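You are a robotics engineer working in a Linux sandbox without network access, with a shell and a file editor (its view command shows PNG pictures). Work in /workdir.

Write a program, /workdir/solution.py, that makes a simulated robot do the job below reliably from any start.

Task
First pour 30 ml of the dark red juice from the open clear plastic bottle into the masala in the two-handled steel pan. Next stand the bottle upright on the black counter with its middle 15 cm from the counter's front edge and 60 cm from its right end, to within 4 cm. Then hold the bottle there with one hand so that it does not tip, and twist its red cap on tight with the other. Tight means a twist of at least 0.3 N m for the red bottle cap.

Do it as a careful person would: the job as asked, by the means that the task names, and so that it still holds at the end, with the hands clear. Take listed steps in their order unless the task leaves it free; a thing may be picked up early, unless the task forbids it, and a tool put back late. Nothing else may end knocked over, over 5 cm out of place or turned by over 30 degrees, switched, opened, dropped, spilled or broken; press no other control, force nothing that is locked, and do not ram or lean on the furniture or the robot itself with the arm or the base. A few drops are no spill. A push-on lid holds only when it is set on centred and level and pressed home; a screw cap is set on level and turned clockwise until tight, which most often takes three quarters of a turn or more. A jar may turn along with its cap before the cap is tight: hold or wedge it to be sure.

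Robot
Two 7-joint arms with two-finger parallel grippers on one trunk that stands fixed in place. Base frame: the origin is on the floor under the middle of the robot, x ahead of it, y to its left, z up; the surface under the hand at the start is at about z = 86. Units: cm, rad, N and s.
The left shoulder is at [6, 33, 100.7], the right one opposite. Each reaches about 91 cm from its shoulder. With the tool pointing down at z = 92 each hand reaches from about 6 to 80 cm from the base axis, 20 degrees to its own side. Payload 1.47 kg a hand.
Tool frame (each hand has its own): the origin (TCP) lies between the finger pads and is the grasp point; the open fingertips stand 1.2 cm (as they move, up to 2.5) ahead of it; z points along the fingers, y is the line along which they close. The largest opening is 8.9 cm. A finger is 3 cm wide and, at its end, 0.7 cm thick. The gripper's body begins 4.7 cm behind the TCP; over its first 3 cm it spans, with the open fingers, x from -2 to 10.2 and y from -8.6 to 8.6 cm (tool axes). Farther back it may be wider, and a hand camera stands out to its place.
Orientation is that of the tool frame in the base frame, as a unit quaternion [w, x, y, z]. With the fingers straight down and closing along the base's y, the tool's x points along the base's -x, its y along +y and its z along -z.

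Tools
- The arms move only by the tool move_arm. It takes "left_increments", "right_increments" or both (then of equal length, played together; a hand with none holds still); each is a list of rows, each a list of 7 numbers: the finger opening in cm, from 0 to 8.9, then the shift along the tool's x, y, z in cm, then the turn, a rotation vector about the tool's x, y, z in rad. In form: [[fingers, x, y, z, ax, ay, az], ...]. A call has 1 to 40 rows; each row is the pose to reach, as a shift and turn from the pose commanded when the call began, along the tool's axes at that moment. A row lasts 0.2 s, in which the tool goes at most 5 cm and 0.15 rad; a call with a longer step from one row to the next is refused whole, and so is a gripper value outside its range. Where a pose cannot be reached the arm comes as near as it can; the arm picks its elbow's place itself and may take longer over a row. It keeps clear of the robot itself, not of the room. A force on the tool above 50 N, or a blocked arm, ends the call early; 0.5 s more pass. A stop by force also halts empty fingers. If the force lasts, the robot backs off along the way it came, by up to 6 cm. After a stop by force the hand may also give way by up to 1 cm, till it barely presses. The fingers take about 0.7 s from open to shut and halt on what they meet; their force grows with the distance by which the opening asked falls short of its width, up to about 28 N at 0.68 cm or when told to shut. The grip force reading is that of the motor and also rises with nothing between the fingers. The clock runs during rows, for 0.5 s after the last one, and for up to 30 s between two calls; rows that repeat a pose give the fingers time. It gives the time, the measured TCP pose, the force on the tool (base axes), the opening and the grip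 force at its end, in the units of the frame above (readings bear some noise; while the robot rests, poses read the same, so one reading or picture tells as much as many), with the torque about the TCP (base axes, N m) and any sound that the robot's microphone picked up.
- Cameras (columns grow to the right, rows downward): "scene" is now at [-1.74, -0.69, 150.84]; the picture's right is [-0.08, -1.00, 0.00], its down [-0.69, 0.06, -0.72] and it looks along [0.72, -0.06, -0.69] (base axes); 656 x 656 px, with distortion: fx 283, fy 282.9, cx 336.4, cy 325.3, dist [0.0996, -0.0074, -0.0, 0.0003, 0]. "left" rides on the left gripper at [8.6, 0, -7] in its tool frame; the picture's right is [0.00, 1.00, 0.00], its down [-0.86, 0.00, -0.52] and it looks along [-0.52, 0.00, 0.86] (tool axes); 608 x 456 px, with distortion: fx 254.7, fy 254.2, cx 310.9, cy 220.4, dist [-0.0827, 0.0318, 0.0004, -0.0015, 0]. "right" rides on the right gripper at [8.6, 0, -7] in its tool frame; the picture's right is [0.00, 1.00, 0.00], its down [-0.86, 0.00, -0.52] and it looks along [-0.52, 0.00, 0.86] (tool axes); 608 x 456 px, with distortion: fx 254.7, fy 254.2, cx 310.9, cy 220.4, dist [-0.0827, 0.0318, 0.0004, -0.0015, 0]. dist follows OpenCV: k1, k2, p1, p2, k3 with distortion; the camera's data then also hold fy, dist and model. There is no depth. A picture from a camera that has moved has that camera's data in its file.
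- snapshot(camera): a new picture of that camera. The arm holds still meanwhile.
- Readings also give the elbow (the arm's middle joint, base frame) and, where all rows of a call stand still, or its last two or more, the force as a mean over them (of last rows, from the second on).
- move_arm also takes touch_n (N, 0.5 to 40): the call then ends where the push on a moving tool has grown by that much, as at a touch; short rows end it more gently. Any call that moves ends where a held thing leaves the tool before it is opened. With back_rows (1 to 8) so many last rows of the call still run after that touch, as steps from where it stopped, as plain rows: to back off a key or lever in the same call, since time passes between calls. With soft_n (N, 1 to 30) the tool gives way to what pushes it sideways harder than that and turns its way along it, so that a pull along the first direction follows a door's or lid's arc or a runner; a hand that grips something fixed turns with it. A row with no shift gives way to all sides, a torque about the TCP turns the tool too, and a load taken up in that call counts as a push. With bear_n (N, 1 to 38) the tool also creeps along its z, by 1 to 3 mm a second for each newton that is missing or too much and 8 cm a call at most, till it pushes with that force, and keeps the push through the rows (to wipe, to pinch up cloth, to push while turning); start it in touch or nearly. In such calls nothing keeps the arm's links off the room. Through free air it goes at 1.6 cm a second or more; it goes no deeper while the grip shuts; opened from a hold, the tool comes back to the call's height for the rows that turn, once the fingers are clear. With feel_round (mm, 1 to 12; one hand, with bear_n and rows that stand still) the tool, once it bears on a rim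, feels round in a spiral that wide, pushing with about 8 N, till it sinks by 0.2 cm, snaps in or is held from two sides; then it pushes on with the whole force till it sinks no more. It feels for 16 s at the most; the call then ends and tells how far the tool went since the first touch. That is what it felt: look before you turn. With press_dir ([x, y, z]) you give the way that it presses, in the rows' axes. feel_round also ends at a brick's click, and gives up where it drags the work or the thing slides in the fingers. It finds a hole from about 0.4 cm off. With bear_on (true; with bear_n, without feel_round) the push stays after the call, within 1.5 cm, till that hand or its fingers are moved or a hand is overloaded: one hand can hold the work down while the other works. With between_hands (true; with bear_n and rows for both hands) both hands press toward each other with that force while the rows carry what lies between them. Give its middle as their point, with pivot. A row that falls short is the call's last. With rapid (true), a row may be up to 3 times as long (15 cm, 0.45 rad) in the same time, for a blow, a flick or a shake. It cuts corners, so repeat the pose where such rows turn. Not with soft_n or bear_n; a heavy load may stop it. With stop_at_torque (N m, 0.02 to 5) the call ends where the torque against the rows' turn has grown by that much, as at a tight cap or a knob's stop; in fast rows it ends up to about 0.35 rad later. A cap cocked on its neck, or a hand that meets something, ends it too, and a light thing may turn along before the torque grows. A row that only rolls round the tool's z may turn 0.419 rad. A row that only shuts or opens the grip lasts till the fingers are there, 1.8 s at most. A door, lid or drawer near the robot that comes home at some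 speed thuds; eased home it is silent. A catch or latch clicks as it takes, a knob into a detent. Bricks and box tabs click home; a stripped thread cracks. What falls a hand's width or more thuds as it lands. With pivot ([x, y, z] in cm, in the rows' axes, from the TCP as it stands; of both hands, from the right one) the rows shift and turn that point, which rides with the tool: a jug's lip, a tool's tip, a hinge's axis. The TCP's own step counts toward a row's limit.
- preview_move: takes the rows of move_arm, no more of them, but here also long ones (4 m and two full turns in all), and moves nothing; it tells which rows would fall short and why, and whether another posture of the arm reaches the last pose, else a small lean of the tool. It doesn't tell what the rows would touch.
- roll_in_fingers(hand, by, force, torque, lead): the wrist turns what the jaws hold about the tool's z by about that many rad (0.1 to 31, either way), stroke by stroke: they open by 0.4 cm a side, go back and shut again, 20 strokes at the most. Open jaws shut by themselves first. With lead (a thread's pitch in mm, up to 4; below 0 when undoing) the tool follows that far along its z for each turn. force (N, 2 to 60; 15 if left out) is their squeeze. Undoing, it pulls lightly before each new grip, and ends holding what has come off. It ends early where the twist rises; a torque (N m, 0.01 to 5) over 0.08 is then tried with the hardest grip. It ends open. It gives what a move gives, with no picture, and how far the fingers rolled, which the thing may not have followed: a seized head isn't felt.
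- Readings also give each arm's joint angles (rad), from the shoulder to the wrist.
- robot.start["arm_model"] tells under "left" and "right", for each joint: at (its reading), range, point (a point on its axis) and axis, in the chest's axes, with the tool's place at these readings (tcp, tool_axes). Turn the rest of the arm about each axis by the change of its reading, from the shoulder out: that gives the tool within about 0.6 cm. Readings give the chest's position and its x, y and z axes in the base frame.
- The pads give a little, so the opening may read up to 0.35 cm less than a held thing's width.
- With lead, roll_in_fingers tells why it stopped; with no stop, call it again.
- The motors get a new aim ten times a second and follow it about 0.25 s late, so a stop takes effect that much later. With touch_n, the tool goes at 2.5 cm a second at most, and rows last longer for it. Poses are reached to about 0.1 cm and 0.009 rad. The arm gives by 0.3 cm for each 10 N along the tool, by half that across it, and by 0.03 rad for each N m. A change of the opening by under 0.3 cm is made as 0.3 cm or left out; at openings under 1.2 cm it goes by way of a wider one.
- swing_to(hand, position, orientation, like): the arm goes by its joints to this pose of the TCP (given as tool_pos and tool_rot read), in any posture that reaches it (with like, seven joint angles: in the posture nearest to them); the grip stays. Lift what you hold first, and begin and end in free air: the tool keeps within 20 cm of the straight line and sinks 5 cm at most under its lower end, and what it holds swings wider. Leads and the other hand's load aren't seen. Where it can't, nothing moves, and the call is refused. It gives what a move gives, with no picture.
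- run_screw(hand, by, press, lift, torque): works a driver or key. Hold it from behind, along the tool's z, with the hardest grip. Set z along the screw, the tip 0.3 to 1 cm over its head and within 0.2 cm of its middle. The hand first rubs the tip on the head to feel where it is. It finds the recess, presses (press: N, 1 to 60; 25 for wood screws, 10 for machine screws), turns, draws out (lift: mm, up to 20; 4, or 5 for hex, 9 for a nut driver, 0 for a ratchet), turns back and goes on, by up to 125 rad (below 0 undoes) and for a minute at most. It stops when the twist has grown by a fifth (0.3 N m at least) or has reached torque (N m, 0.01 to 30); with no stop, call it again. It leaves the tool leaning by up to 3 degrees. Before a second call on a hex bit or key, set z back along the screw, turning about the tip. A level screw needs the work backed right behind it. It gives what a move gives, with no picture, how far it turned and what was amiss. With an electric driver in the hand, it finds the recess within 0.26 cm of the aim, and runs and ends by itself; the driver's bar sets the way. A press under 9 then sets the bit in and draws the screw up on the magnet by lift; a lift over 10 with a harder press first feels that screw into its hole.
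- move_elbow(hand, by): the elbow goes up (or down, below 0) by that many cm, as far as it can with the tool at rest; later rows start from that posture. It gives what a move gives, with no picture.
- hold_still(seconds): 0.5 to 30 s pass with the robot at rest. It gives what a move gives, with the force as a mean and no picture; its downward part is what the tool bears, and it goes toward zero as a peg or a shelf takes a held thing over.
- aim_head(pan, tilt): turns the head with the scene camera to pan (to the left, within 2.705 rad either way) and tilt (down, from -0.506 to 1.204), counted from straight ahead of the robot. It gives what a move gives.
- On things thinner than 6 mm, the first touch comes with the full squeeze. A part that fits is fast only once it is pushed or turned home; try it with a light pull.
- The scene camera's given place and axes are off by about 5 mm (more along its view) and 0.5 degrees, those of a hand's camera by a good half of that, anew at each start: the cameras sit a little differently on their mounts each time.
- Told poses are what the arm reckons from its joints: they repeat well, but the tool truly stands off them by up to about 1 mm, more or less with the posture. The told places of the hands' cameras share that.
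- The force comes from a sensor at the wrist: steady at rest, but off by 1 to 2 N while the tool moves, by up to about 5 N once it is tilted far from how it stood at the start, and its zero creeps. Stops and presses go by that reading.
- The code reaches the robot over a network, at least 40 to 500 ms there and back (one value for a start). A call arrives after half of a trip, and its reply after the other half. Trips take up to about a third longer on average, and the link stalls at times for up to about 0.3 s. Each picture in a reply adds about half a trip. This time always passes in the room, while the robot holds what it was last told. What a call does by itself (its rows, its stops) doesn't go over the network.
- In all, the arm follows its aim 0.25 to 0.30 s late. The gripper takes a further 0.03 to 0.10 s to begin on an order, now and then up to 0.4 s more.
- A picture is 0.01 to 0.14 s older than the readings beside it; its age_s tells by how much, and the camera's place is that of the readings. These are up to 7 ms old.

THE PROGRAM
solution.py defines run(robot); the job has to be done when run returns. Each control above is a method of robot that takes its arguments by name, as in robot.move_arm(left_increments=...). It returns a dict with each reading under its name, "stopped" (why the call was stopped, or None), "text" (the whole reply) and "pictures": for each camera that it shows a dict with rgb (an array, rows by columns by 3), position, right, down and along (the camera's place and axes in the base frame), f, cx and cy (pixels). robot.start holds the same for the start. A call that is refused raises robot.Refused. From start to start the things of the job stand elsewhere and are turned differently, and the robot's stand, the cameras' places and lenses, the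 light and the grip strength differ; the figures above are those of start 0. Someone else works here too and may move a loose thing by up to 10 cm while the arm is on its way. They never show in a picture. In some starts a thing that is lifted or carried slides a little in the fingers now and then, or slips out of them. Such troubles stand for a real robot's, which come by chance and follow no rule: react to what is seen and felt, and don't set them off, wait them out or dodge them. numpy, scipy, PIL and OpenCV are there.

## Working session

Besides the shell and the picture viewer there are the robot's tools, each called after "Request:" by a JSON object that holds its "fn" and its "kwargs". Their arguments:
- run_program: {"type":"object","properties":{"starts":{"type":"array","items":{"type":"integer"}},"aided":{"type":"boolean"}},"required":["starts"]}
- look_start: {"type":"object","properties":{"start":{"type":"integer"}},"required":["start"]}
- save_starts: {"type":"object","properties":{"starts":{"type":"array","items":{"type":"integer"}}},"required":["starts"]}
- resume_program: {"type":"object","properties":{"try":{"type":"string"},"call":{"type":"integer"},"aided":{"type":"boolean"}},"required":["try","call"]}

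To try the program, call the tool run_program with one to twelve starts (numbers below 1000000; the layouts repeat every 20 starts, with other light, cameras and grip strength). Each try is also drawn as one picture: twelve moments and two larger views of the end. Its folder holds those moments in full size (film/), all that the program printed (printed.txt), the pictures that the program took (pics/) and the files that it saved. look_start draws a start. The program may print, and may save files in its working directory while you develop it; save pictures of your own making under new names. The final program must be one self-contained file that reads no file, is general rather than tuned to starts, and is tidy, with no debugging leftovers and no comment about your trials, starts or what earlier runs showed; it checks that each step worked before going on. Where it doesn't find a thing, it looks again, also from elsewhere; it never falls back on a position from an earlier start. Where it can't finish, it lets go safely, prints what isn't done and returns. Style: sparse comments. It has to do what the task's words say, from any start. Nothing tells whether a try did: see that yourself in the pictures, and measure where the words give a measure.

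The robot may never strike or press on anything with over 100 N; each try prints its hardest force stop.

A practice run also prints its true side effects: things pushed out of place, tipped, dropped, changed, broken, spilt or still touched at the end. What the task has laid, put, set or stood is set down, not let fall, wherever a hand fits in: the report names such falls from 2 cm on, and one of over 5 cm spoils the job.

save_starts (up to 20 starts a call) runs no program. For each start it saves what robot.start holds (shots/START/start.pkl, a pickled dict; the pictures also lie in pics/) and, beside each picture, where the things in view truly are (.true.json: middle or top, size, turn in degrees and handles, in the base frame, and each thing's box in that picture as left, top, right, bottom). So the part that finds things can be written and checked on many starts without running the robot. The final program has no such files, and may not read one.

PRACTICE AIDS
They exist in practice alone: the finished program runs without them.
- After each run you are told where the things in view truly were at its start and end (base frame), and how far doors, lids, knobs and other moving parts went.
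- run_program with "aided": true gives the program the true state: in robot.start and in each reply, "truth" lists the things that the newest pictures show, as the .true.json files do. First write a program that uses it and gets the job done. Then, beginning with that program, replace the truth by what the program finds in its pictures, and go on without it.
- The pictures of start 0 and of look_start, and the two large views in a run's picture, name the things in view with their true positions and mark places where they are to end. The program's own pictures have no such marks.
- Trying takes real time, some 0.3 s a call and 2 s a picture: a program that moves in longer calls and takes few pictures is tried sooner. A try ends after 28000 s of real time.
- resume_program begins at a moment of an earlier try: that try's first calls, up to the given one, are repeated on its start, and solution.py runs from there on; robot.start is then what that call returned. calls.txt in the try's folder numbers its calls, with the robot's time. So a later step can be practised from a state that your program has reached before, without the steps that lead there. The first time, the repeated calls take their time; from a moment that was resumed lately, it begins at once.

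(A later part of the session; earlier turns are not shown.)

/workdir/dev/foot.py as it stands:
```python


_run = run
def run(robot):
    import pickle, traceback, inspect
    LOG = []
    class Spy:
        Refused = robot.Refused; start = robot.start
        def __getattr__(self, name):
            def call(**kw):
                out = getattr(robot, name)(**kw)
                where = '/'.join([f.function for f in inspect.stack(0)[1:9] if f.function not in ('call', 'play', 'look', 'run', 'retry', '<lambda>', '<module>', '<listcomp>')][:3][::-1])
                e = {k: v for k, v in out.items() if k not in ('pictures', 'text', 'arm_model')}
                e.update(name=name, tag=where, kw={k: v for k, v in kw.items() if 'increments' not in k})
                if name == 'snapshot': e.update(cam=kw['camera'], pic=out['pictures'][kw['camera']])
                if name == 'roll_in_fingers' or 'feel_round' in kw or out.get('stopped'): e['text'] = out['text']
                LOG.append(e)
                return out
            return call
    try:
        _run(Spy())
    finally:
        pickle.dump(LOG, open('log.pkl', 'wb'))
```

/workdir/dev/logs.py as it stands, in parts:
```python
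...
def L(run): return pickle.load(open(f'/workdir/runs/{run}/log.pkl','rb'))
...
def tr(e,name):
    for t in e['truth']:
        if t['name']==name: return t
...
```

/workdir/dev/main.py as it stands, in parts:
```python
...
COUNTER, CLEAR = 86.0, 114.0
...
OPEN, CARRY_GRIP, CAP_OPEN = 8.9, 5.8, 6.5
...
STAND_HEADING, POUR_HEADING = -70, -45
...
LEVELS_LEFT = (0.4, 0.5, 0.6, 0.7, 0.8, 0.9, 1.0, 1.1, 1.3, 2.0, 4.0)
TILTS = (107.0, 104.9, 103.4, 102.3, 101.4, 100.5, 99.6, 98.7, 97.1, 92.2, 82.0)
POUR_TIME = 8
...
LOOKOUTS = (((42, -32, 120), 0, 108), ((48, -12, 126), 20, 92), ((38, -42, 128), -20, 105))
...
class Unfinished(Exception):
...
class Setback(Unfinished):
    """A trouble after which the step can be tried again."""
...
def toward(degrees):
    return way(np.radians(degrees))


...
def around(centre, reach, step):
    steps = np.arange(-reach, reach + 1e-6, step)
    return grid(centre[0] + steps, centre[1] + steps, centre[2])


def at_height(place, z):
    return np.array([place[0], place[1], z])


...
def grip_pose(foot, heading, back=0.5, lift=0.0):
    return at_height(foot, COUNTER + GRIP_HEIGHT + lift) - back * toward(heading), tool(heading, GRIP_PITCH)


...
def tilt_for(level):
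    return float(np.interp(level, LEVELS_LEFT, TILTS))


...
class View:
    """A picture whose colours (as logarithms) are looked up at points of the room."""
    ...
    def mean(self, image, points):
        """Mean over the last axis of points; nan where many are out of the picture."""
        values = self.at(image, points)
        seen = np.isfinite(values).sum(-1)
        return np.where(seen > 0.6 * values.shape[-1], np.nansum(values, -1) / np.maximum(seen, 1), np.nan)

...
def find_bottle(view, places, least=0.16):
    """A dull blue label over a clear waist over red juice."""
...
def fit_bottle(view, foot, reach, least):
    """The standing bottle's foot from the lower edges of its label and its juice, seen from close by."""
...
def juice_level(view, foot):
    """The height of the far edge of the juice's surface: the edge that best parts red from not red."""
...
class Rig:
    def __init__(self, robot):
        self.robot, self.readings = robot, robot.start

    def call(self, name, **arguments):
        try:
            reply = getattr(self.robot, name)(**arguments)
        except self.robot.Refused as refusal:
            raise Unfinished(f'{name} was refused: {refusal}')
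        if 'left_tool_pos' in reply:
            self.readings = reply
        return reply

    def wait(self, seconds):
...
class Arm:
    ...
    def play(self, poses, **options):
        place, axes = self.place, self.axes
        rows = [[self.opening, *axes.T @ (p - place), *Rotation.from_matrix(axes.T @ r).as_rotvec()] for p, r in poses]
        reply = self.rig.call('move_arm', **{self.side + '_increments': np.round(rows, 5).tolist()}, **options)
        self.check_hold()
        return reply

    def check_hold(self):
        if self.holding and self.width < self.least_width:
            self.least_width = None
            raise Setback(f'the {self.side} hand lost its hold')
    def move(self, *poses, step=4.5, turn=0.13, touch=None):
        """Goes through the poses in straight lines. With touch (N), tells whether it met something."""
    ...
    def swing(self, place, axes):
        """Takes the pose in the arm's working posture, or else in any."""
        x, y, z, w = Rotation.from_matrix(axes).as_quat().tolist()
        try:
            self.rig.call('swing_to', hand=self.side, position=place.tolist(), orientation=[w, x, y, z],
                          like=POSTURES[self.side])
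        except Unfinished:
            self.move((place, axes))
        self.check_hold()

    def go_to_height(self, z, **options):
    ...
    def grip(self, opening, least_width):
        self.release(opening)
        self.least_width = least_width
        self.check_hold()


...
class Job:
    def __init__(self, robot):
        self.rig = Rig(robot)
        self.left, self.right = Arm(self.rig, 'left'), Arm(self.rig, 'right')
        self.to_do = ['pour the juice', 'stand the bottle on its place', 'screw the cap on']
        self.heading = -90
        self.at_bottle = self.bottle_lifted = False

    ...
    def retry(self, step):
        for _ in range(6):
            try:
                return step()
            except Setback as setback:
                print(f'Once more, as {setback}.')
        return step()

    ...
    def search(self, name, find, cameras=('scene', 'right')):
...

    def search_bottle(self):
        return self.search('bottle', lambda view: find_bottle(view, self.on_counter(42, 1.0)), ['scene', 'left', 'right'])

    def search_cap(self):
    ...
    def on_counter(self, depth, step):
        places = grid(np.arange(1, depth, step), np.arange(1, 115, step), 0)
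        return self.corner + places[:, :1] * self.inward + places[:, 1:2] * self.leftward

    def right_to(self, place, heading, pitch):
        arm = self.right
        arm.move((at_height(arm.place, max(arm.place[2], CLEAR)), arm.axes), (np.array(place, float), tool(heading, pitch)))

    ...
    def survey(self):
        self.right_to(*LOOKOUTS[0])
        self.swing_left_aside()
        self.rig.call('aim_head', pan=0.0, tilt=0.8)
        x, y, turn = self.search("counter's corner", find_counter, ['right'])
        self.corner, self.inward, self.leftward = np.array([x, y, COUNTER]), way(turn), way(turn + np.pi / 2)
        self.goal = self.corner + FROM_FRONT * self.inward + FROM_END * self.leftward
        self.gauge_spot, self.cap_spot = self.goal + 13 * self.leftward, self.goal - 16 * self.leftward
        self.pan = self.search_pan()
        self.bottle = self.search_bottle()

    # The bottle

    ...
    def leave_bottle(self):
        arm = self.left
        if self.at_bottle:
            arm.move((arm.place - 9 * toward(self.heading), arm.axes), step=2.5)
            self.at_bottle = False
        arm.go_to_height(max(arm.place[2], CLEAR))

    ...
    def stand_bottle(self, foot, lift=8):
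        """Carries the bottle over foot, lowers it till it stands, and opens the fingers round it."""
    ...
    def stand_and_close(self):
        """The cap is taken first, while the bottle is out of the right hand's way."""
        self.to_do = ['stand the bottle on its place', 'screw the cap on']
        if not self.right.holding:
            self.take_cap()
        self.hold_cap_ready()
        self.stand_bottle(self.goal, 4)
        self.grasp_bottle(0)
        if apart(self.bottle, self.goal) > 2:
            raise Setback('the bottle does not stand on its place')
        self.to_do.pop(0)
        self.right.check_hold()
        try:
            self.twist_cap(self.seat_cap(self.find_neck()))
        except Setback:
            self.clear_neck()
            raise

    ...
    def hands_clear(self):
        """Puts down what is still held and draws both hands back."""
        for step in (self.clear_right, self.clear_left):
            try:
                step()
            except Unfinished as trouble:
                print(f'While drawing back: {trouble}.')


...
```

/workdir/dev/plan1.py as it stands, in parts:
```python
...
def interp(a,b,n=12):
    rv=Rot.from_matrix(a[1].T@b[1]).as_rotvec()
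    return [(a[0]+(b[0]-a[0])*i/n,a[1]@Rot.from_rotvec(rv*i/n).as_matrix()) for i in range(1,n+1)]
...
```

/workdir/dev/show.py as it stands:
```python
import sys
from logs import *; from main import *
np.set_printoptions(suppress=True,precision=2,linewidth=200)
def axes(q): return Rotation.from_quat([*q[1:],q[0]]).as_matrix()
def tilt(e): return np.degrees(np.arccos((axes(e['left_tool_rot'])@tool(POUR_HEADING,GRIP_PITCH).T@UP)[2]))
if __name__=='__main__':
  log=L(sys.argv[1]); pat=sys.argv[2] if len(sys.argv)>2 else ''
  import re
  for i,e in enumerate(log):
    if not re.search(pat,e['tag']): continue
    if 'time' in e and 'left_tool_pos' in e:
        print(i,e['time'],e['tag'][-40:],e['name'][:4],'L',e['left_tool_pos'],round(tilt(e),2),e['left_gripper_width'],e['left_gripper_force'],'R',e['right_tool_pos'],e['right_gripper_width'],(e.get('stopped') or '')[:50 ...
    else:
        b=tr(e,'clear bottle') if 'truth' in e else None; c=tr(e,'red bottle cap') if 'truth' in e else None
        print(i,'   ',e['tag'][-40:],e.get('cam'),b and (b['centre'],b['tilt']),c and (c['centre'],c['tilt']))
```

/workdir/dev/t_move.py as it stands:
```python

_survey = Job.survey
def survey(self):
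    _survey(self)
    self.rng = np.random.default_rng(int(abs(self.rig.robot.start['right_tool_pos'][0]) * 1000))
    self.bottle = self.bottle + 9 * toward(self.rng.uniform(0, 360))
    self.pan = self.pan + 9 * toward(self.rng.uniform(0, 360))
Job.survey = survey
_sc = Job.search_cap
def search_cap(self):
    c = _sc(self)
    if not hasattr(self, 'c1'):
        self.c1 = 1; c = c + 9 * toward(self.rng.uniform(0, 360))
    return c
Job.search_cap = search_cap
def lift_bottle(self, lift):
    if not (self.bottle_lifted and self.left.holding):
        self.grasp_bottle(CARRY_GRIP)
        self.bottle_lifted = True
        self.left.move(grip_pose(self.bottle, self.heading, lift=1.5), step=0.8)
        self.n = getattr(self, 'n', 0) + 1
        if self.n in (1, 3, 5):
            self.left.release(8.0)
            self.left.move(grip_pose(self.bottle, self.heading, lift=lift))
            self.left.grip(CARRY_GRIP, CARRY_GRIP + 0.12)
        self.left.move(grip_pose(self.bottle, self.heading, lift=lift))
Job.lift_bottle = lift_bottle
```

Request:
{"fn": "run_program", "kwargs": {"starts": [9,14,17,18], "aided": true}}

```text
start 9: the program ran to its end; ended at 223 s after 155 calls; force stops 1, the hardest at 50 N; side effects: kokum bottle tipped; kokum bottle/cap is still touched; picture: runs/027_start9/film.png
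truly, at the start (base frame, cm): clear bottle middle [54.3, 9.8, 94.1], turned -106.0 degrees; kadai pan middle [77.4, 21.0, 90.8], turned -90.0 degrees; granite counter top [48.0, 20.0, 86.0], turned -90.0 degrees; red bottle cap middle [48.0, -17.0, 86.9], turned -90.0 degrees
truly, at the end (base frame, cm): clear bottle middle [49.9, -6.0, 89.5], turned -153.0 degrees; kadai pan middle [77.4, 21.0, 90.8], turned -90.0 degrees; granite counter top [48.0, 20.0, 86.0], turned -90.0 degrees; red bottle cap middle [49.5, -19.0, 103.8], turned 1.0 degrees; garam masala cup middle [68.5, -5.8, 88.5], turned -90.0 degrees; cumin cup middle [66.3, 0.0, 88.5], turned -90.0 degrees; spice box lid middle [67.6, -25.1, 87.4], turned -90.0 degrees; black pepper cup middle [74.6, -6.8, 88.4], turned -90.0 degrees; chilli cup middle [72.4, -0.9, 88.5], turned -90.0 degrees; round spice box middle [72.4, -0.9, 89.0], turned -90.0 degrees; spice spoon middle [78.7, -3.1, 90.7], turned -110.0 degrees; mustard cup middle [70.2, 4.9, 88.5], turned -90.0 degrees; turmeric cup middle [78.5, -1.9, 88.5], turned -90.0 degrees; coriander cup middle [76.3, 3.9, 88.5], turned -90.0 degrees; yellow bottle cap middle [92.3, -22.0, 105.7], turned -15.0 degrees; cucumber middle [66.6, -43.7, 87.7], turned -83.0 degrees
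Once more, as the left hand lost its hold.
Once more, as the left hand lost its hold.
29.8 ml poured.
Stopped, as the left arm was stopped: stopped in row 2 (left hand): the force on the tool passed its limit at 50 N (the readings are from after the stop); the commanded pose is now the measured one. Not done: stand the bottle on its place, screw the cap on.
While drawing back: the right arm was stopped: stopped in row 5 (left hand): the arm was blocked (hand on the other arm); the commanded pose is now the measured one.
While drawing back: the left arm was stopped: stopped in row 4 (left hand): the arm was blocked (hand on the other arm); the commanded pose is now the measured one.

start 14: the program ran to its end; ended at 238 s after 151 calls; force stops 1, the hardest at 58 N; side effects: kokum bottle tipped; kokum bottle/cap is still touched; picture: runs/027_start14/film.png
truly, at the start (base frame, cm): clear bottle middle [32.8, 3.3, 94.1], turned 12.0 degrees; kadai pan middle [67.4, 16.0, 90.8], turned -90.0 degrees; granite counter top [38.0, 15.0, 86.0], turned -90.0 degrees; red bottle cap middle [38.0, -22.0, 86.9], turned -90.0 degrees; garam masala cup middle [58.5, -10.8, 88.5], turned -90.0 degrees; cumin cup middle [56.3, -4.9, 88.5], turned -90.0 degrees; spice box lid middle [57.6, -30.1, 87.4], turned -90.0 degrees; chilli cup middle [62.4, -5.9, 88.5], turned -90.0 degrees; black pepper cup middle [64.6, -11.7, 88.4], turned -90.0 degrees; round spice box middle [62.4, -5.9, 89.0], turned -90.0 degrees; mustard cup middle [60.2, -0.1, 88.5], turned -90.0 degrees
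truly, at the end (base frame, cm): clear bottle middle [38.8, -10.4, 89.5], turned 13.0 degrees; kadai pan middle [67.4, 16.0, 90.8], turned -90.0 degrees; granite counter top [38.0, 15.0, 86.0], turned -90.0 degrees; red bottle cap middle [39.5, -27.0, 111.7], turned -5.0 degrees; garam masala cup middle [58.5, -10.8, 88.5], turned -90.0 degrees; spice box lid middle [57.6, -30.1, 87.4], turned -90.0 degrees; cumin cup middle [56.3, -4.9, 88.5], turned -90.0 degrees; black pepper cup middle [64.6, -11.7, 88.4], turned -90.0 degrees; chilli cup middle [62.4, -5.9, 88.5], turned -90.0 degrees; round spice box middle [62.4, -5.9, 89.0], turned -90.0 degrees; spice spoon middle [68.7, -8.1, 90.7], turned -110.0 degrees; yellow bottle cap middle [82.3, -27.0, 105.7], turned -15.0 degrees; mustard cup middle [60.2, -0.1, 88.5], turned -90.0 degrees; turmeric cup middle [68.5, -6.9, 88.5], turned -90.0 degrees; coriander cup middle [66.3, -1.1, 88.5], turned -90.0 degrees; cucumber middle [56.6, -48.7, 87.7], turned -83.0 degrees
Once more, as the left hand lost its hold.
Once more, as the left hand lost its hold.
30.6 ml poured.
Stopped, as the left hand cannot reach [ 48. -23. 114.]. Not done: stand the bottle on its place, screw the cap on.
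While drawing back: the right arm was stopped: stopped in row 3 (left hand): the force on the tool passed its limit at 58 N (the readings are from after the stop) (hand on the other arm); the commanded pose is now the measured one.

start 17: the program ran to its end; ended at 272 s after 162 calls; force stops 0; side effects: none; picture: runs/027_start17/film.png
truly, at the start (base frame, cm): clear bottle middle [32.7, -5.7, 94.1], turned 9.0 degrees; kadai pan middle [72.4, 21.0, 90.8], turned -90.0 degrees; granite counter top [43.0, 20.0, 86.0], turned -90.0 degrees; red bottle cap middle [43.0, -17.0, 86.9], turned -90.0 degrees; spice box lid middle [62.6, -25.1, 87.4], turned -90.0 degrees
truly, at the end (base frame, cm): clear bottle middle [44.1, -2.3, 94.1], turned 35.0 degrees; kadai pan middle [72.4, 21.0, 90.8], turned -90.0 degrees; granite counter top [43.0, 20.0, 86.0], turned -90.0 degrees; red bottle cap middle [44.1, -2.3, 101.8], turned -46.0 degrees; cumin cup middle [61.3, 0.1, 88.5], turned -90.0 degrees; mustard cup middle [65.2, 4.9, 88.5], turned -90.0 degrees; garam masala cup middle [63.5, -5.8, 88.5], turned -90.0 degrees; chilli cup middle [67.4, -0.9, 88.5], turned -90.0 degrees; round spice box middle [67.4, -0.9, 89.0], turned -90.0 degrees; spice box lid middle [62.6, -25.1, 87.4], turned -90.0 degrees; cucumber middle [61.6, -43.7, 87.7], turned -83.0 degrees; coriander cup middle [71.3, 3.9, 88.5], turned -90.0 degrees; black pepper cup middle [69.6, -6.7, 88.4], turned -90.0 degrees; spice spoon middle [73.7, -3.1, 90.7], turned -110.0 degrees; turmeric cup middle [73.5, -1.9, 88.5], turned -90.0 degrees
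Once more, as the left hand lost its hold.
Once more, as the left hand lost its hold.
28.5 ml poured.

start 18: the program ran to its end; ended at 376 s after 209 calls; force stops 0; side effects: none; picture: runs/027_start18/film.png
truly, at the start (base frame, cm): clear bottle middle [48.6, 17.8, 94.1], turned 127.0 degrees; kadai pan middle [77.4, 26.0, 90.8], turned -90.0 degrees; granite counter top [48.0, 25.0, 86.0], turned -90.0 degrees; red bottle cap middle [48.0, -12.0, 86.9], turned -90.0 degrees; cumin cup middle [66.3, 5.0, 88.5], turned -90.0 degrees; garam masala cup middle [68.5, -0.8, 88.5], turned -90.0 degrees
truly, at the end (base frame, cm): clear bottle middle [48.7, 2.0, 94.1], turned 124.0 degrees; kadai pan middle [77.4, 26.0, 90.8], turned -90.0 degrees; granite counter top [48.0, 25.0, 86.0], turned -90.0 degrees; red bottle cap middle [48.7, 2.0, 101.8], turned -43.0 degrees; cumin cup middle [66.3, 5.0, 88.5], turned -90.0 degrees; mustard cup middle [70.2, 9.9, 88.5], turned -90.0 degrees; garam masala cup middle [68.5, -0.8, 88.5], turned -90.0 degrees; chilli cup middle [72.4, 4.1, 88.5], turned -90.0 degrees; round spice box middle [72.4, 4.1, 89.0], turned -90.0 degrees; coriander cup middle [76.3, 8.9, 88.5], turned -90.0 degrees; cucumber middle [66.6, -38.7, 87.7], turned -83.0 degrees; black pepper cup middle [74.6, -1.8, 88.4], turned -90.0 degrees; spice spoon middle [78.7, 1.9, 90.7], turned -110.0 degrees; turmeric cup middle [78.5, 3.1, 88.5], turned -90.0 degrees; spice box lid middle [67.6, -20.1, 87.4], turned -90.0 degrees
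Once more, as the left hand lost its hold.
Once more, as the left hand lost its hold.
27.3 ml poured.
Once more, as the left hand lost its hold.
29.6 ml poured.
```

```bash
cd /workdir/dev; python - <<'E'
from logs import *
for run in ('027_start9','027_start14'):
  log=L(run); print(run)
  k=[i for i,e in enumerate(log) if 'hold_cap_ready' in e['tag']][-1]
  for i,e in enumerate(log):
    if k<i<k+32:
        if 'pic' in e: c=tr(e,'clear bottle'); print(i,e['tag'][-30:],e['cam'],c and (c['centre'],c['tilt']))
        elif 'wait' not in e['tag']: print(i,e['tag'][-30:],e['left_tool_pos'],e['left_gripper_width'],e['left_ft_force'],(e.get('stopped') or '')[:50])
E
```

```text
027_start9
124 ottle/lift_bottle/grasp_bottle left ([48.5, 10.7, 94.1], 0)
125 lift_bottle/grasp_bottle/move [48.46, 11.03, 94.65] 8.87 [1.1, 1.8, 0.0] 
126 grasp_bottle/grip/release [48.44, 11.07, 94.7] 6.23 [1.0, 2.3, 2.7] 
127 stand_bottle/lift_bottle/move [48.43, 10.96, 96.15] 6.23 [1.5, 1.8, -0.5] 
128 and_bottle/lift_bottle/release [48.43, 10.97, 96.13] 7.96 [1.5, 1.9, 0.0] 
129 stand_bottle/lift_bottle/move [48.43, 10.97, 98.67] 7.96 [1.2, 2.1, -0.2] 
130 lift_bottle/grip/release [48.41, 11.03, 98.79] 6.19 [0.9, 2.3, 2.6] 
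131 stand_bottle/lift_bottle/move [48.46, 11.03, 98.8] 6.19 [-0.5, 2.3, 4.8] 
132 nd_and_close/stand_bottle/move [48.37, -1.94, 98.53] 6.19 [1.3, 1.9, -0.5] 
133 nd_and_close/stand_bottle/move [48.34, -1.93, 98.44] 6.19 [1.4, 1.8, 0.3] stopped in row 3 (left hand): the force on the too
134 nd_and_close/stand_bottle/move [48.42, -1.99, 98.39] 6.19 [1.1, 1.3, 0.9] stopped in row 3 (left hand): the force on the too
135 d_bottle/let_bottle_go/release [48.39, -1.92, 98.45] 8.87 [1.3, 1.8, 0.3] 
137 nd_and_close/stand_bottle/move [48.36, -1.88, 94.64] 8.87 [1.2, 1.9, 0.2] 
138 stand_and_close/grasp_bottle left ([49.9, -6.0, 89.5], 90)
139 roach_bottle/leave_bottle/move [45.24, 6.56, 94.67] 8.87 [1.5, 1.9, 0.1] 
140 leave_bottle/go_to_height/move [45.25, 6.57, 114.02] 8.87 [1.5, 1.8, 0.0] 
141 sp_bottle/approach_bottle/move [36.67, 20.1, 113.82] 8.87 [0.9, 1.4, -0.3] 
142 sp_bottle/approach_bottle/move [36.98, 19.34, 108.74] 8.87 [1.0, 1.3, 0.1] 
143 e/grasp_bottle/approach_bottle left ([49.9, -6.0, 89.5], 90)
144 leave_bottle/go_to_height/move [36.99, 19.3, 114.03] 8.87 [0.9, 1.2, 0.0] 
145 _bottle/swing_left_aside/swing [37.98, 36.07, 113.98] 8.87 [2.4, 2.5, -0.1] 
146 ch_bottle/search_bottle/search scene ([49.9, -6.0, 89.5], 90)
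147 ch_bottle/search_bottle/search left ([49.9, -6.0, 89.5], 90)
148 ch_bottle/search_bottle/search right ([49.9, -6.0, 89.5], 90)
149 leave_bottle/go_to_height/move [38.01, 36.02, 114.01] 8.87 [2.5, 2.4, 0.2] 
150 sp_bottle/approach_bottle/move [60.63, -16.82, 114.36] 8.87 [-0.8, 17.8, -2.7] 
151 sp_bottle/approach_bottle/move [60.32, -18.16, 112.71] 8.87 [0.4, 0.7, 0.1] stopped in row 2 (left hand): the force on the too
152 put_cap_down/right_to/move [61.02, -17.19, 112.69] 8.87 [-0.5, 16.4, -4.0] 
153 put_cap_down/go_to_height/move [59.78, -15.17, 100.22] 8.87 [1.1, 1.6, -3.6] stopped in row 5 (left hand): the arm was blocked 
154 leave_bottle/go_to_height/move [58.73, -13.18, 105.91] 8.87 [1.4, 1.3, -1.3] stopped in row 4 (left hand): the arm was blocked 
027_start14
124 ottle/lift_bottle/grasp_bottle left ([38.7, 6.7, 94.1], 0)
125 lift_bottle/grasp_bottle/move [38.54, 6.81, 94.65] 8.89 [0.1, 0.4, -0.7] 
126 grasp_bottle/grip/release [38.5, 6.88, 94.72] 6.27 [0.3, 0.6, 0.3] 
127 stand_bottle/lift_bottle/move [38.5, 6.76, 96.15] 6.27 [0.1, 0.3, -1.4] 
128 and_bottle/lift_bottle/release [38.51, 6.76, 96.14] 8.02 [0.4, 0.4, -0.9] 
129 stand_bottle/lift_bottle/move [38.48, 6.79, 98.7] 8.02 [0.3, 0.2, -0.6] 
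130 lift_bottle/grip/release [38.49, 6.78, 98.77] 6.27 [0.6, 0.6, -0.3] 
131 stand_bottle/lift_bottle/move [38.51, 6.79, 98.77] 6.27 [0.3, 0.6, 1.9] 
132 nd_and_close/stand_bottle/move [38.61, -5.95, 98.58] 6.27 [0.5, 0.7, -1.2] 
133 nd_and_close/stand_bottle/move [38.7, -6.05, 98.49] 6.27 [0.2, 0.2, -1.4] stopped in row 3 (left hand): the force on the too
134 nd_and_close/stand_bottle/move [38.72, -5.96, 98.39] 6.27 [0.7, 0.7, -1.0] stopped in row 3 (left hand): the force on the too
135 d_bottle/let_bottle_go/release [38.73, -5.98, 98.42] 8.89 [0.7, 0.6, -0.7] 
137 nd_and_close/stand_bottle/move [38.6, -5.93, 94.71] 8.89 [0.4, 0.2, -0.4] 
138 stand_and_close/grasp_bottle left ([38.8, -10.4, 89.5], 90)
139 roach_bottle/leave_bottle/move [35.46, 2.46, 94.61] 8.89 [0.4, 0.4, -0.5] 
140 leave_bottle/go_to_height/move [35.44, 2.58, 114.08] 8.89 [0.3, 0.3, -1.1] 
141 sp_bottle/approach_bottle/move [35.95, 18.95, 113.88] 8.89 [0.8, 0.3, -0.2] 
142 sp_bottle/approach_bottle/move [36.26, 17.9, 108.69] 8.89 [0.4, 0.6, -0.5] 
143 e/grasp_bottle/approach_bottle left ([38.8, -10.4, 89.5], 90)
144 leave_bottle/go_to_height/move [36.17, 17.89, 114.08] 8.89 [0.5, 0.5, -1.1] 
145 _bottle/swing_left_aside/swing [38.0, 36.06, 114.04] 8.89 [0.4, 0.6, -0.3] 
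146 ch_bottle/search_bottle/search scene ([38.8, -10.4, 89.5], 90)
147 leave_bottle/go_to_height/move [38.02, 36.03, 114.05] 8.89 [0.6, 0.3, -0.6] 
148 sp_bottle/approach_bottle/move [48.81, -22.0, 113.77] 8.93 [-7.6, 22.4, -8.3] 
149 put_cap_down/right_to/move [49.35, -21.9, 114.24] 8.47 [12.2, 9.7, -6.8] stopped in row 3 (left hand): the force on the too
150 leave_bottle/go_to_height/move [49.2, -21.01, 114.58] 8.89 [0.8, 0.6, -0.8] 
```

```bash
cd /workdir/dev; python - <<'E'
s=open('main.py').read()
def rep(a,b):
    global s
    assert s.count(a)==1,(s.count(a),a)
    s=s.replace(a,b)
rep('''        self.robot, self.readings = robot, robot.start

    def call(self, name, **arguments):
        try:
            reply = getattr(self.robot, name)(**arguments)
        except self.robot.Refused as refusal:
            raise Unfinished(f'{name} was refused: {refusal}')
        if 'left_tool_pos' in reply:
            self.readings = reply
        return reply
''','''        self.robot, self.readings = robot, robot.start
        self.arms = Arm(self, 'left'), Arm(self, 'right')

    def call(self, name, **arguments):
        reply = getattr(self.robot, name)(**arguments)
        if 'left_tool_pos' in reply:
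            self.readings = reply
            for arm in self.arms:
                arm.check_hold()
        return reply
''')
rep('''        reply = self.rig.call('move_arm', **{self.side + '_increments': np.round(rows, 5).tolist()}, **options)
        self.check_hold()
        return reply

    def check_hold(self):
        if self.holding and self.width < self.least_width:
''','''        return self.rig.call('move_arm', **{self.side + '_increments': np.round(rows, 5).tolist()}, **options)

    def check_hold(self):
        slipped = f'({self.side} hand): the held thing left' in (self.rig.readings.get('stopped') or '')
        if self.holding and (slipped or self.width < self.least_width):
''')
rep('''        except Unfinished:
            self.move((place, axes))
        self.check_hold()
''','''        except self.rig.robot.Refused:
            self.move((place, axes))
''')
rep("self.left, self.right = Arm(self.rig, 'left'), Arm(self.rig, 'right')","self.left, self.right = self.rig.arms")
rep('''        self.right.check_hold()
''','')
rep('''    def search_bottle(self):
        return self.search('bottle', lambda view: find_bottle(view, self.on_counter(42, 1.0)), ['scene', 'left', 'right'])
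''','''    def search_bottle(self, places):
        return self.search('bottle', lambda view: find_bottle(view, places), ['scene', 'left', 'right'])
''')
rep('''        self.bottle = self.search_bottle()

''','''        self.bottle = self.search_bottle(self.on_counter(42, 1.0))

''')
rep('''                    self.bottle = self.search_bottle()
''','''                    self.bottle = self.search_bottle(around(self.bottle, 20, 1.0))
''')
rep('''        for _ in range(6):
            self.leave_bottle()
''','''        for _ in range(6):
            self.right_to(*LOOKOUTS[0])
            self.leave_bottle()
''')
rep('self.stand_bottle(self.goal, 4)','self.stand_bottle(self.goal, 5)')
rep('''            except Unfinished as trouble:
                print(f'While''','''            except (Unfinished, self.rig.robot.Refused) as trouble:
                print(f'While''')
rep('''    except Unfinished as trouble:
        print(f'Stopped, as {trouble}.''','''    except (Unfinished, robot.Refused) as trouble:
        print(f'Stopped: {trouble}.''')
open('main.py','w').write(s)
s=open('t_move.py').read()
s=s.replace('''            self.left.move(grip_pose(self.bottle, self.heading, lift=lift))
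            self.left.grip(CARRY_GRIP, CARRY_GRIP + 0.12)
''','''            self.left.move(grip_pose(self.bottle, self.heading, lift=min(lift, 3.0 * self.n)))
            self.left.opening = CARRY_GRIP
            raise Setback('dropped')
''')
open('t_move.py','w').write(s)
E
cat main.py t_move.py foot.py > ../solution.py; sed -n '/# The bottle/,/# Pouring/p' main.py
```

```text
    # The bottle

    def bottle_in_jaws(self, view):
        """The foot of the bottle, if it stands between the open fingers."""
        expected = at_height(self.left.place + 1.1 * toward(self.heading), COUNTER)
        foot = fit_bottle(view, expected, 2.1, least=0.7)
        if foot is not None and abs((foot - expected) @ toward(self.heading + 90)) < 1.5:
            return foot
        return None

    def leave_bottle(self):
        arm = self.left
        if self.at_bottle:
            arm.move((arm.place - 9 * toward(self.heading), arm.axes), step=2.5)
            self.at_bottle = False
        arm.go_to_height(max(arm.place[2], CLEAR))

    def approach_bottle(self):
        """Closes in by stages, and begins anew if the bottle isn't where it was last seen."""
        arm = self.left
        for _ in range(6):
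            self.right_to(*LOOKOUTS[0])
            self.leave_bottle()
            self.heading = np.interp(self.bottle[0], [36, 52], [-90, -55])
            arm.move(grip_pose(self.bottle, self.heading, 26, CLEAR - COUNTER - GRIP_HEIGHT))
            for back, lift, least in ((25, 14, 0.18), (16, 2.3, 0.16), (8, 0, 0.1)):
                arm.move(grip_pose(self.bottle, self.heading, back, lift))
                view = arm.look()
                seen = find_bottle(view, around(self.bottle, 13, 1.0), least)
                if seen is None:
                    self.leave_bottle()
                    self.swing_left_aside()
                    self.bottle = self.search_bottle(around(self.bottle, 20, 1.0))
                    break
                shift, self.bottle = apart(seen, self.bottle), seen
                if shift > 3.5:
                    break
            else:
                foot, side = fit_bottle(view, self.bottle, 1.5, least=0.45), toward(self.heading + 90)
                if foot is not None and apart(foot, self.bottle) < 3:
                    self.bottle = self.bottle + side * ((foot - self.bottle) @ side)
                self.at_bottle = True
                arm.move(*[grip_pose(self.bottle, self.heading, back) for back in (6, 1.3)], step=2.0)
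                foot = self.bottle_in_jaws(arm.look())
                if foot is not None:
                    return foot
        raise Unfinished('the bottle cannot be reached')

    def let_bottle_go(self):
        if self.left.opening != OPEN:
            self.left.release(OPEN)
            self.bottle_lifted = False
            self.rig.wait(1)

    def grasp_bottle(self, opening):
        self.let_bottle_go()
        foot = self.bottle_in_jaws(self.left.look()) if self.at_bottle else None
        self.bottle = at_height(self.approach_bottle() if foot is None else foot, COUNTER)
        self.left.move(grip_pose(self.bottle, self.heading), step=1.0)
        self.left.grip(opening, max(opening + 0.12, 4.5))

    def lift_bottle(self, lift):
        if not (self.bottle_lifted and self.left.holding):
            self.grasp_bottle(CARRY_GRIP)
            self.bottle_lifted = True
            self.left.move(grip_pose(self.bottle, self.heading, lift=1.5), step=0.8)
            self.left.move(grip_pose(self.bottle, self.heading, lift=lift))

    def stand_bottle(self, foot, lift=8):
        """Carries the bottle over foot, lowers it till it stands, and opens the fingers round it."""
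        self.lift_bottle(lift)
        arm, self.heading, self.bottle = self.left, STAND_HEADING, foot
        lift = min(arm.place[2] - COUNTER - GRIP_HEIGHT, 14)
        arm.move(grip_pose(foot, self.heading, 1.0, lift), grip_pose(foot, self.heading, 1.0, min(lift, 4)))
        lowest = grip_pose(foot, self.heading, 1.0, -1.6)
        if not arm.move(lowest, step=0.4, touch=2.5):
            raise Unfinished('the bottle did not meet the counter')
        if arm.place[2] > COUNTER + GRIP_HEIGHT + 0.4:
            arm.move(lowest, step=0.3, touch=4)
        self.let_bottle_go()
        arm.move(grip_pose(foot, self.heading, 1.0), step=1.0)

    # Pouring
```

Request:
{"fn": "run_program", "kwargs": {"starts": [9,14,19], "aided": true}}

```text
start 9: the program ran to its end; ended at 277 s after 172 calls; force stops 0; side effects: none; picture: runs/028_start9/film.png
truly, at the start (base frame, cm): clear bottle middle [54.3, 9.8, 94.1], turned -106.0 degrees; kadai pan middle [77.4, 21.0, 90.8], turned -90.0 degrees; granite counter top [48.0, 20.0, 86.0], turned -90.0 degrees; red bottle cap middle [48.0, -17.0, 86.9], turned -90.0 degrees
truly, at the end (base frame, cm): clear bottle middle [48.7, -2.6, 94.1], turned -125.0 degrees; kadai pan middle [77.4, 21.0, 90.8], turned -90.0 degrees; granite counter top [48.0, 20.0, 86.0], turned -90.0 degrees; red bottle cap middle [48.7, -2.6, 101.8], turned -44.0 degrees; cumin cup middle [66.3, 0.0, 88.5], turned -90.0 degrees; mustard cup middle [70.2, 4.9, 88.5], turned -90.0 degrees; garam masala cup middle [68.5, -5.8, 88.5], turned -90.0 degrees; chilli cup middle [72.4, -0.9, 88.5], turned -90.0 degrees; round spice box middle [72.4, -0.9, 89.0], turned -90.0 degrees; coriander cup middle [76.3,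 3.9, 88.5], turned -90.0 degrees; black pepper cup middle [74.6, -6.7, 88.4], turned -90.0 degrees; spice spoon middle [78.7, -3.1, 90.7], turned -110.0 degrees; spice box lid middle [67.6, -25.1, 87.4], turned -90.0 degrees; cucumber middle [66.6, -43.7, 87.7], turned -83.0 degrees; turmeric cup middle [78.5, -1.9, 88.5], turned -90.0 degrees
Once more, as dropped.
Once more, as dropped.
29.8 ml poured.
Once more, as dropped.

start 14: the program ran to its end; ended at 300 s after 172 calls; force stops 0; side effects: none; picture: runs/028_start14/film.png
truly, at the start (base frame, cm): clear bottle middle [32.8, 3.3, 94.1], turned 12.0 degrees; kadai pan middle [67.4, 16.0, 90.8], turned -90.0 degrees; granite counter top [38.0, 15.0, 86.0], turned -90.0 degrees; red bottle cap middle [38.0, -22.0, 86.9], turned -90.0 degrees; garam masala cup middle [58.5, -10.8, 88.5], turned -90.0 degrees; cumin cup middle [56.3, -4.9, 88.5], turned -90.0 degrees; spice box lid middle [57.6, -30.1, 87.4], turned -90.0 degrees; chilli cup middle [62.4, -5.9, 88.5], turned -90.0 degrees; black pepper cup middle [64.6, -11.7, 88.4], turned -90.0 degrees; round spice box middle [62.4, -5.9, 89.0], turned -90.0 degrees; mustard cup middle [60.2, -0.1, 88.5], turned -90.0 degrees
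truly, at the end (base frame, cm): clear bottle middle [38.9, -6.6, 94.1], turned 36.0 degrees; kadai pan middle [67.4, 16.0, 90.8], turned -90.0 degrees; granite counter top [38.0, 15.0, 86.0], turned -90.0 degrees; red bottle cap middle [38.9, -6.6, 101.8], turned -48.0 degrees; cumin cup middle [56.3, -4.9, 88.5], turned -90.0 degrees; mustard cup middle [60.2, -0.1, 88.5], turned -90.0 degrees; spice box lid middle [57.6, -30.1, 87.4], turned -90.0 degrees; garam masala cup middle [58.5, -10.8, 88.5], turned -90.0 degrees; chilli cup middle [62.4, -5.9, 88.5], turned -90.0 degrees; round spice box middle [62.4, -5.9, 89.0], turned -90.0 degrees; cucumber middle [56.6, -48.7, 87.7], turned -83.0 degrees; coriander cup middle [66.3, -1.1, 88.5], turned -90.0 degrees; black pepper cup middle [64.6, -11.7, 88.4], turned -90.0 degrees; spice spoon middle [68.7, -8.1, 90.7], turned -110.0 degrees; turmeric cup middle [68.5, -6.9, 88.5], turned -90.0 degrees; yellow bottle cap middle [82.3, -27.0, 105.7], turned -15.0 degrees
Once more, as dropped.
Once more, as dropped.
28.7 ml poured.
Once more, as dropped.

start 19: the program ran to its end; ended at 257 s after 174 calls; force stops 0; side effects: none; picture: runs/028_start19/film.png
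truly, at the start (base frame, cm): clear bottle middle [35.7, -6.0, 94.1], turned 41.0 degrees; kadai pan middle [72.4, 21.0, 90.8], turned -90.0 degrees; granite counter top [43.0, 20.0, 86.0], turned -90.0 degrees; red bottle cap middle [43.0, -17.0, 86.9], turned -90.0 degrees; cumin cup middle [61.3, 0.0, 88.5], turned -90.0 degrees; garam masala cup middle [63.5, -5.8, 88.5], turned -90.0 degrees; spice box lid middle [62.6, -25.1, 87.4], turned -90.0 degrees; mustard cup middle [65.2, 4.9, 88.5], turned -90.0 degrees; chilli cup middle [67.4, -0.9, 88.5], turned -90.0 degrees; black pepper cup middle [69.6, -6.7, 88.4], turned -90.0 degrees; round spice box middle [67.4, -0.9, 89.0], turned -90.0 degrees
truly, at the end (base frame, cm): clear bottle middle [44.5, -1.9, 94.1], turned 64.0 degrees; kadai pan middle [72.4, 21.0, 90.8], turned -90.0 degrees; granite counter top [43.0, 20.0, 86.0], turned -90.0 degrees; red bottle cap middle [44.5, -1.9, 101.8], turned -48.0 degrees; cumin cup middle [61.3, 0.0, 88.5], turned -90.0 degrees; mustard cup middle [65.2, 4.9, 88.5], turned -90.0 degrees; garam masala cup middle [63.5, -5.8, 88.5], turned -90.0 degrees; chilli cup middle [67.4, -0.9, 88.5], turned -90.0 degrees; round spice box middle [67.4, -0.9, 89.0], turned -90.0 degrees; spice box lid middle [62.6, -25.1, 87.4], turned -90.0 degrees; cucumber middle [61.6, -43.7, 87.7], turned -83.0 degrees; coriander cup middle [71.3, 3.9, 88.5], turned -90.0 degrees; black pepper cup middle [69.6, -6.7, 88.4], turned -90.0 degrees; spice spoon middle [73.7, -3.1, 90.7], turned -110.0 degrees; turmeric cup middle [73.5, -1.9, 88.5], turned -90.0 degrees
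Once more, as dropped.
Once more, as dropped.
29.6 ml poured.
Once more, as dropped.
```

```bash
cd /workdir/dev; cat > g10.py <<'E'
import sys,glob,os
from show import *
from multiprocessing import Pool
def one(d):
    run=os.path.basename(d); log=L(run); seq=[]; lv=[]; out=[]
    for i,e in enumerate(log):
        if 'left_tool_pos' in e: last=e
        if 'pic' in e and e['tag'].endswith('gauge'):
            v=View(e['pic']); exp=at_height(np.array(last['left_tool_pos'])+1.1*toward(STAND_HEADING),COUNTER)
            f=fit_bottle(v,exp,2.1,0.7); l=None if f is None else juice_level(v,f)
            if l is not None: lv.append(l)
        if e['name']=='hold_still' and e['kw'].get('seconds')==POUR_TIME:
            out.append(np.mean(lv[-2:])); out.append(tilt(e)); lv=[]
    out.append(np.mean(lv[-2:]))
    return run,out
if __name__=='__main__':
    ds=sorted(sum([glob.glob(f'../runs/{a}*') for a in sys.argv[1:]],[]))
    res=Pool(6).map(one,ds); pickle.dump(res,open('/tmp/pours.pkl','wb'))
    for run,o in sorted(res,key=lambda r:r[1][0]):
        if len(o)<3: continue
        want=tilt_for(o[0]-29.3/38.5); pred=np.interp(o[1],TILTS[::-1],LEVELS_LEFT[::-1])
        print(run.ljust(14),np.round(o,2),'tilt err %.2f'%(o[1]-want),'model err ml %.1f'%((pred-o[2])*38.5),'ml %.1f'%((o[0]-o[2])*38.5))
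E
nproc; python g10.py 017 018 022 027 028
```

```text
2
022_start2607  [  1.36 103.43   0.6 ] tilt err 0.01 model err ml -0.1 ml 29.3
022_start2601  [  1.42 102.93   0.67] tilt err 0.18 model err ml -1.1 ml 28.9
027_start14    [  1.44 102.52   0.64] tilt err -0.01 model err ml 1.4 ml 30.6
028_start14    [  1.44 102.76   0.7 ] tilt err 0.23 model err ml -1.4 ml 28.7
022_start2612  [  1.48 102.16   0.72] tilt err -0.01 model err ml 0.0 ml 29.3
017_start2323  [  1.51 102.11   0.74] tilt err 0.26 model err ml -0.9 ml 29.5
017_start2121  [  1.52 101.86   0.8  101.99   0.74] tilt err 0.14 model err ml -2.0 ml 27.9
017_start1717  [  1.55 101.46   0.79] tilt err -0.04 model err ml 0.1 ml 29.3
017_start1919  [  1.58 101.22   0.84] tilt err -0.05 model err ml -1.0 ml 28.1
018_start1818  [  1.58 101.16   0.86 101.45   0.75] tilt err -0.07 model err ml -1.3 ml 27.7
028_start9     [  1.58 101.17   0.8 ] tilt err -0.06 model err ml 0.8 ml 29.8
017_start1818  [  1.58 101.54   0.82] tilt err 0.36 model err ml -1.4 ml 29.5
022_start1818  [  1.6  101.24   0.88 101.63   0.76] tilt err 0.15 model err ml -2.2 ml 27.7
027_start9     [  1.6  101.17   0.82] tilt err 0.07 model err ml 0.2 ml 29.8
018_start2424  [  1.62 100.76   0.82] tilt err -0.15 model err ml 2.0 ml 30.6
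017_start2020  [  1.62 101.1    0.83] tilt err 0.24 model err ml 0.1 ml 30.4
017_start2424  [  1.62 100.98   0.84] tilt err 0.16 model err ml 0.1 ml 30.0
028_start19    [  1.62 101.01   0.86] tilt err 0.19 model err ml -0.5 ml 29.6
017_start1313  [  1.69 100.76   0.88] tilt err 0.57 model err ml -0.3 ml 31.4
017_start1515  [  1.71 100.36   0.88] tilt err 0.30 model err ml 1.2 ml 31.8
027_start17    [ 1.73 99.63  0.99] tilt err -0.25 model err ml 0.2 ml 28.5
017_start2222  [  1.74 100.01   0.92] tilt err 0.18 model err ml 1.5 ml 31.6
018_start1414  [ 1.74 99.79  0.94] tilt err -0.04 model err ml 1.7 ml 30.8
022_start2222  [ 1.74 99.97  0.94] tilt err 0.13 model err ml 0.7 ml 30.6
017_start1414  [  1.74 100.17   0.95] tilt err 0.42 model err ml -0.5 ml 30.6
022_start2518  [  1.76  99.61   1.06 100.02   1.04 100.57   0.88] tilt err -0.05 model err ml -2.1 ml 26.9
017_start1616  [ 1.77 99.9   0.97] tilt err 0.38 model err ml -0.1 ml 30.8
027_start18    [ 1.78 99.33  1.06 99.98  1.  ] tilt err -0.14 model err ml -1.4 ml 27.3
```

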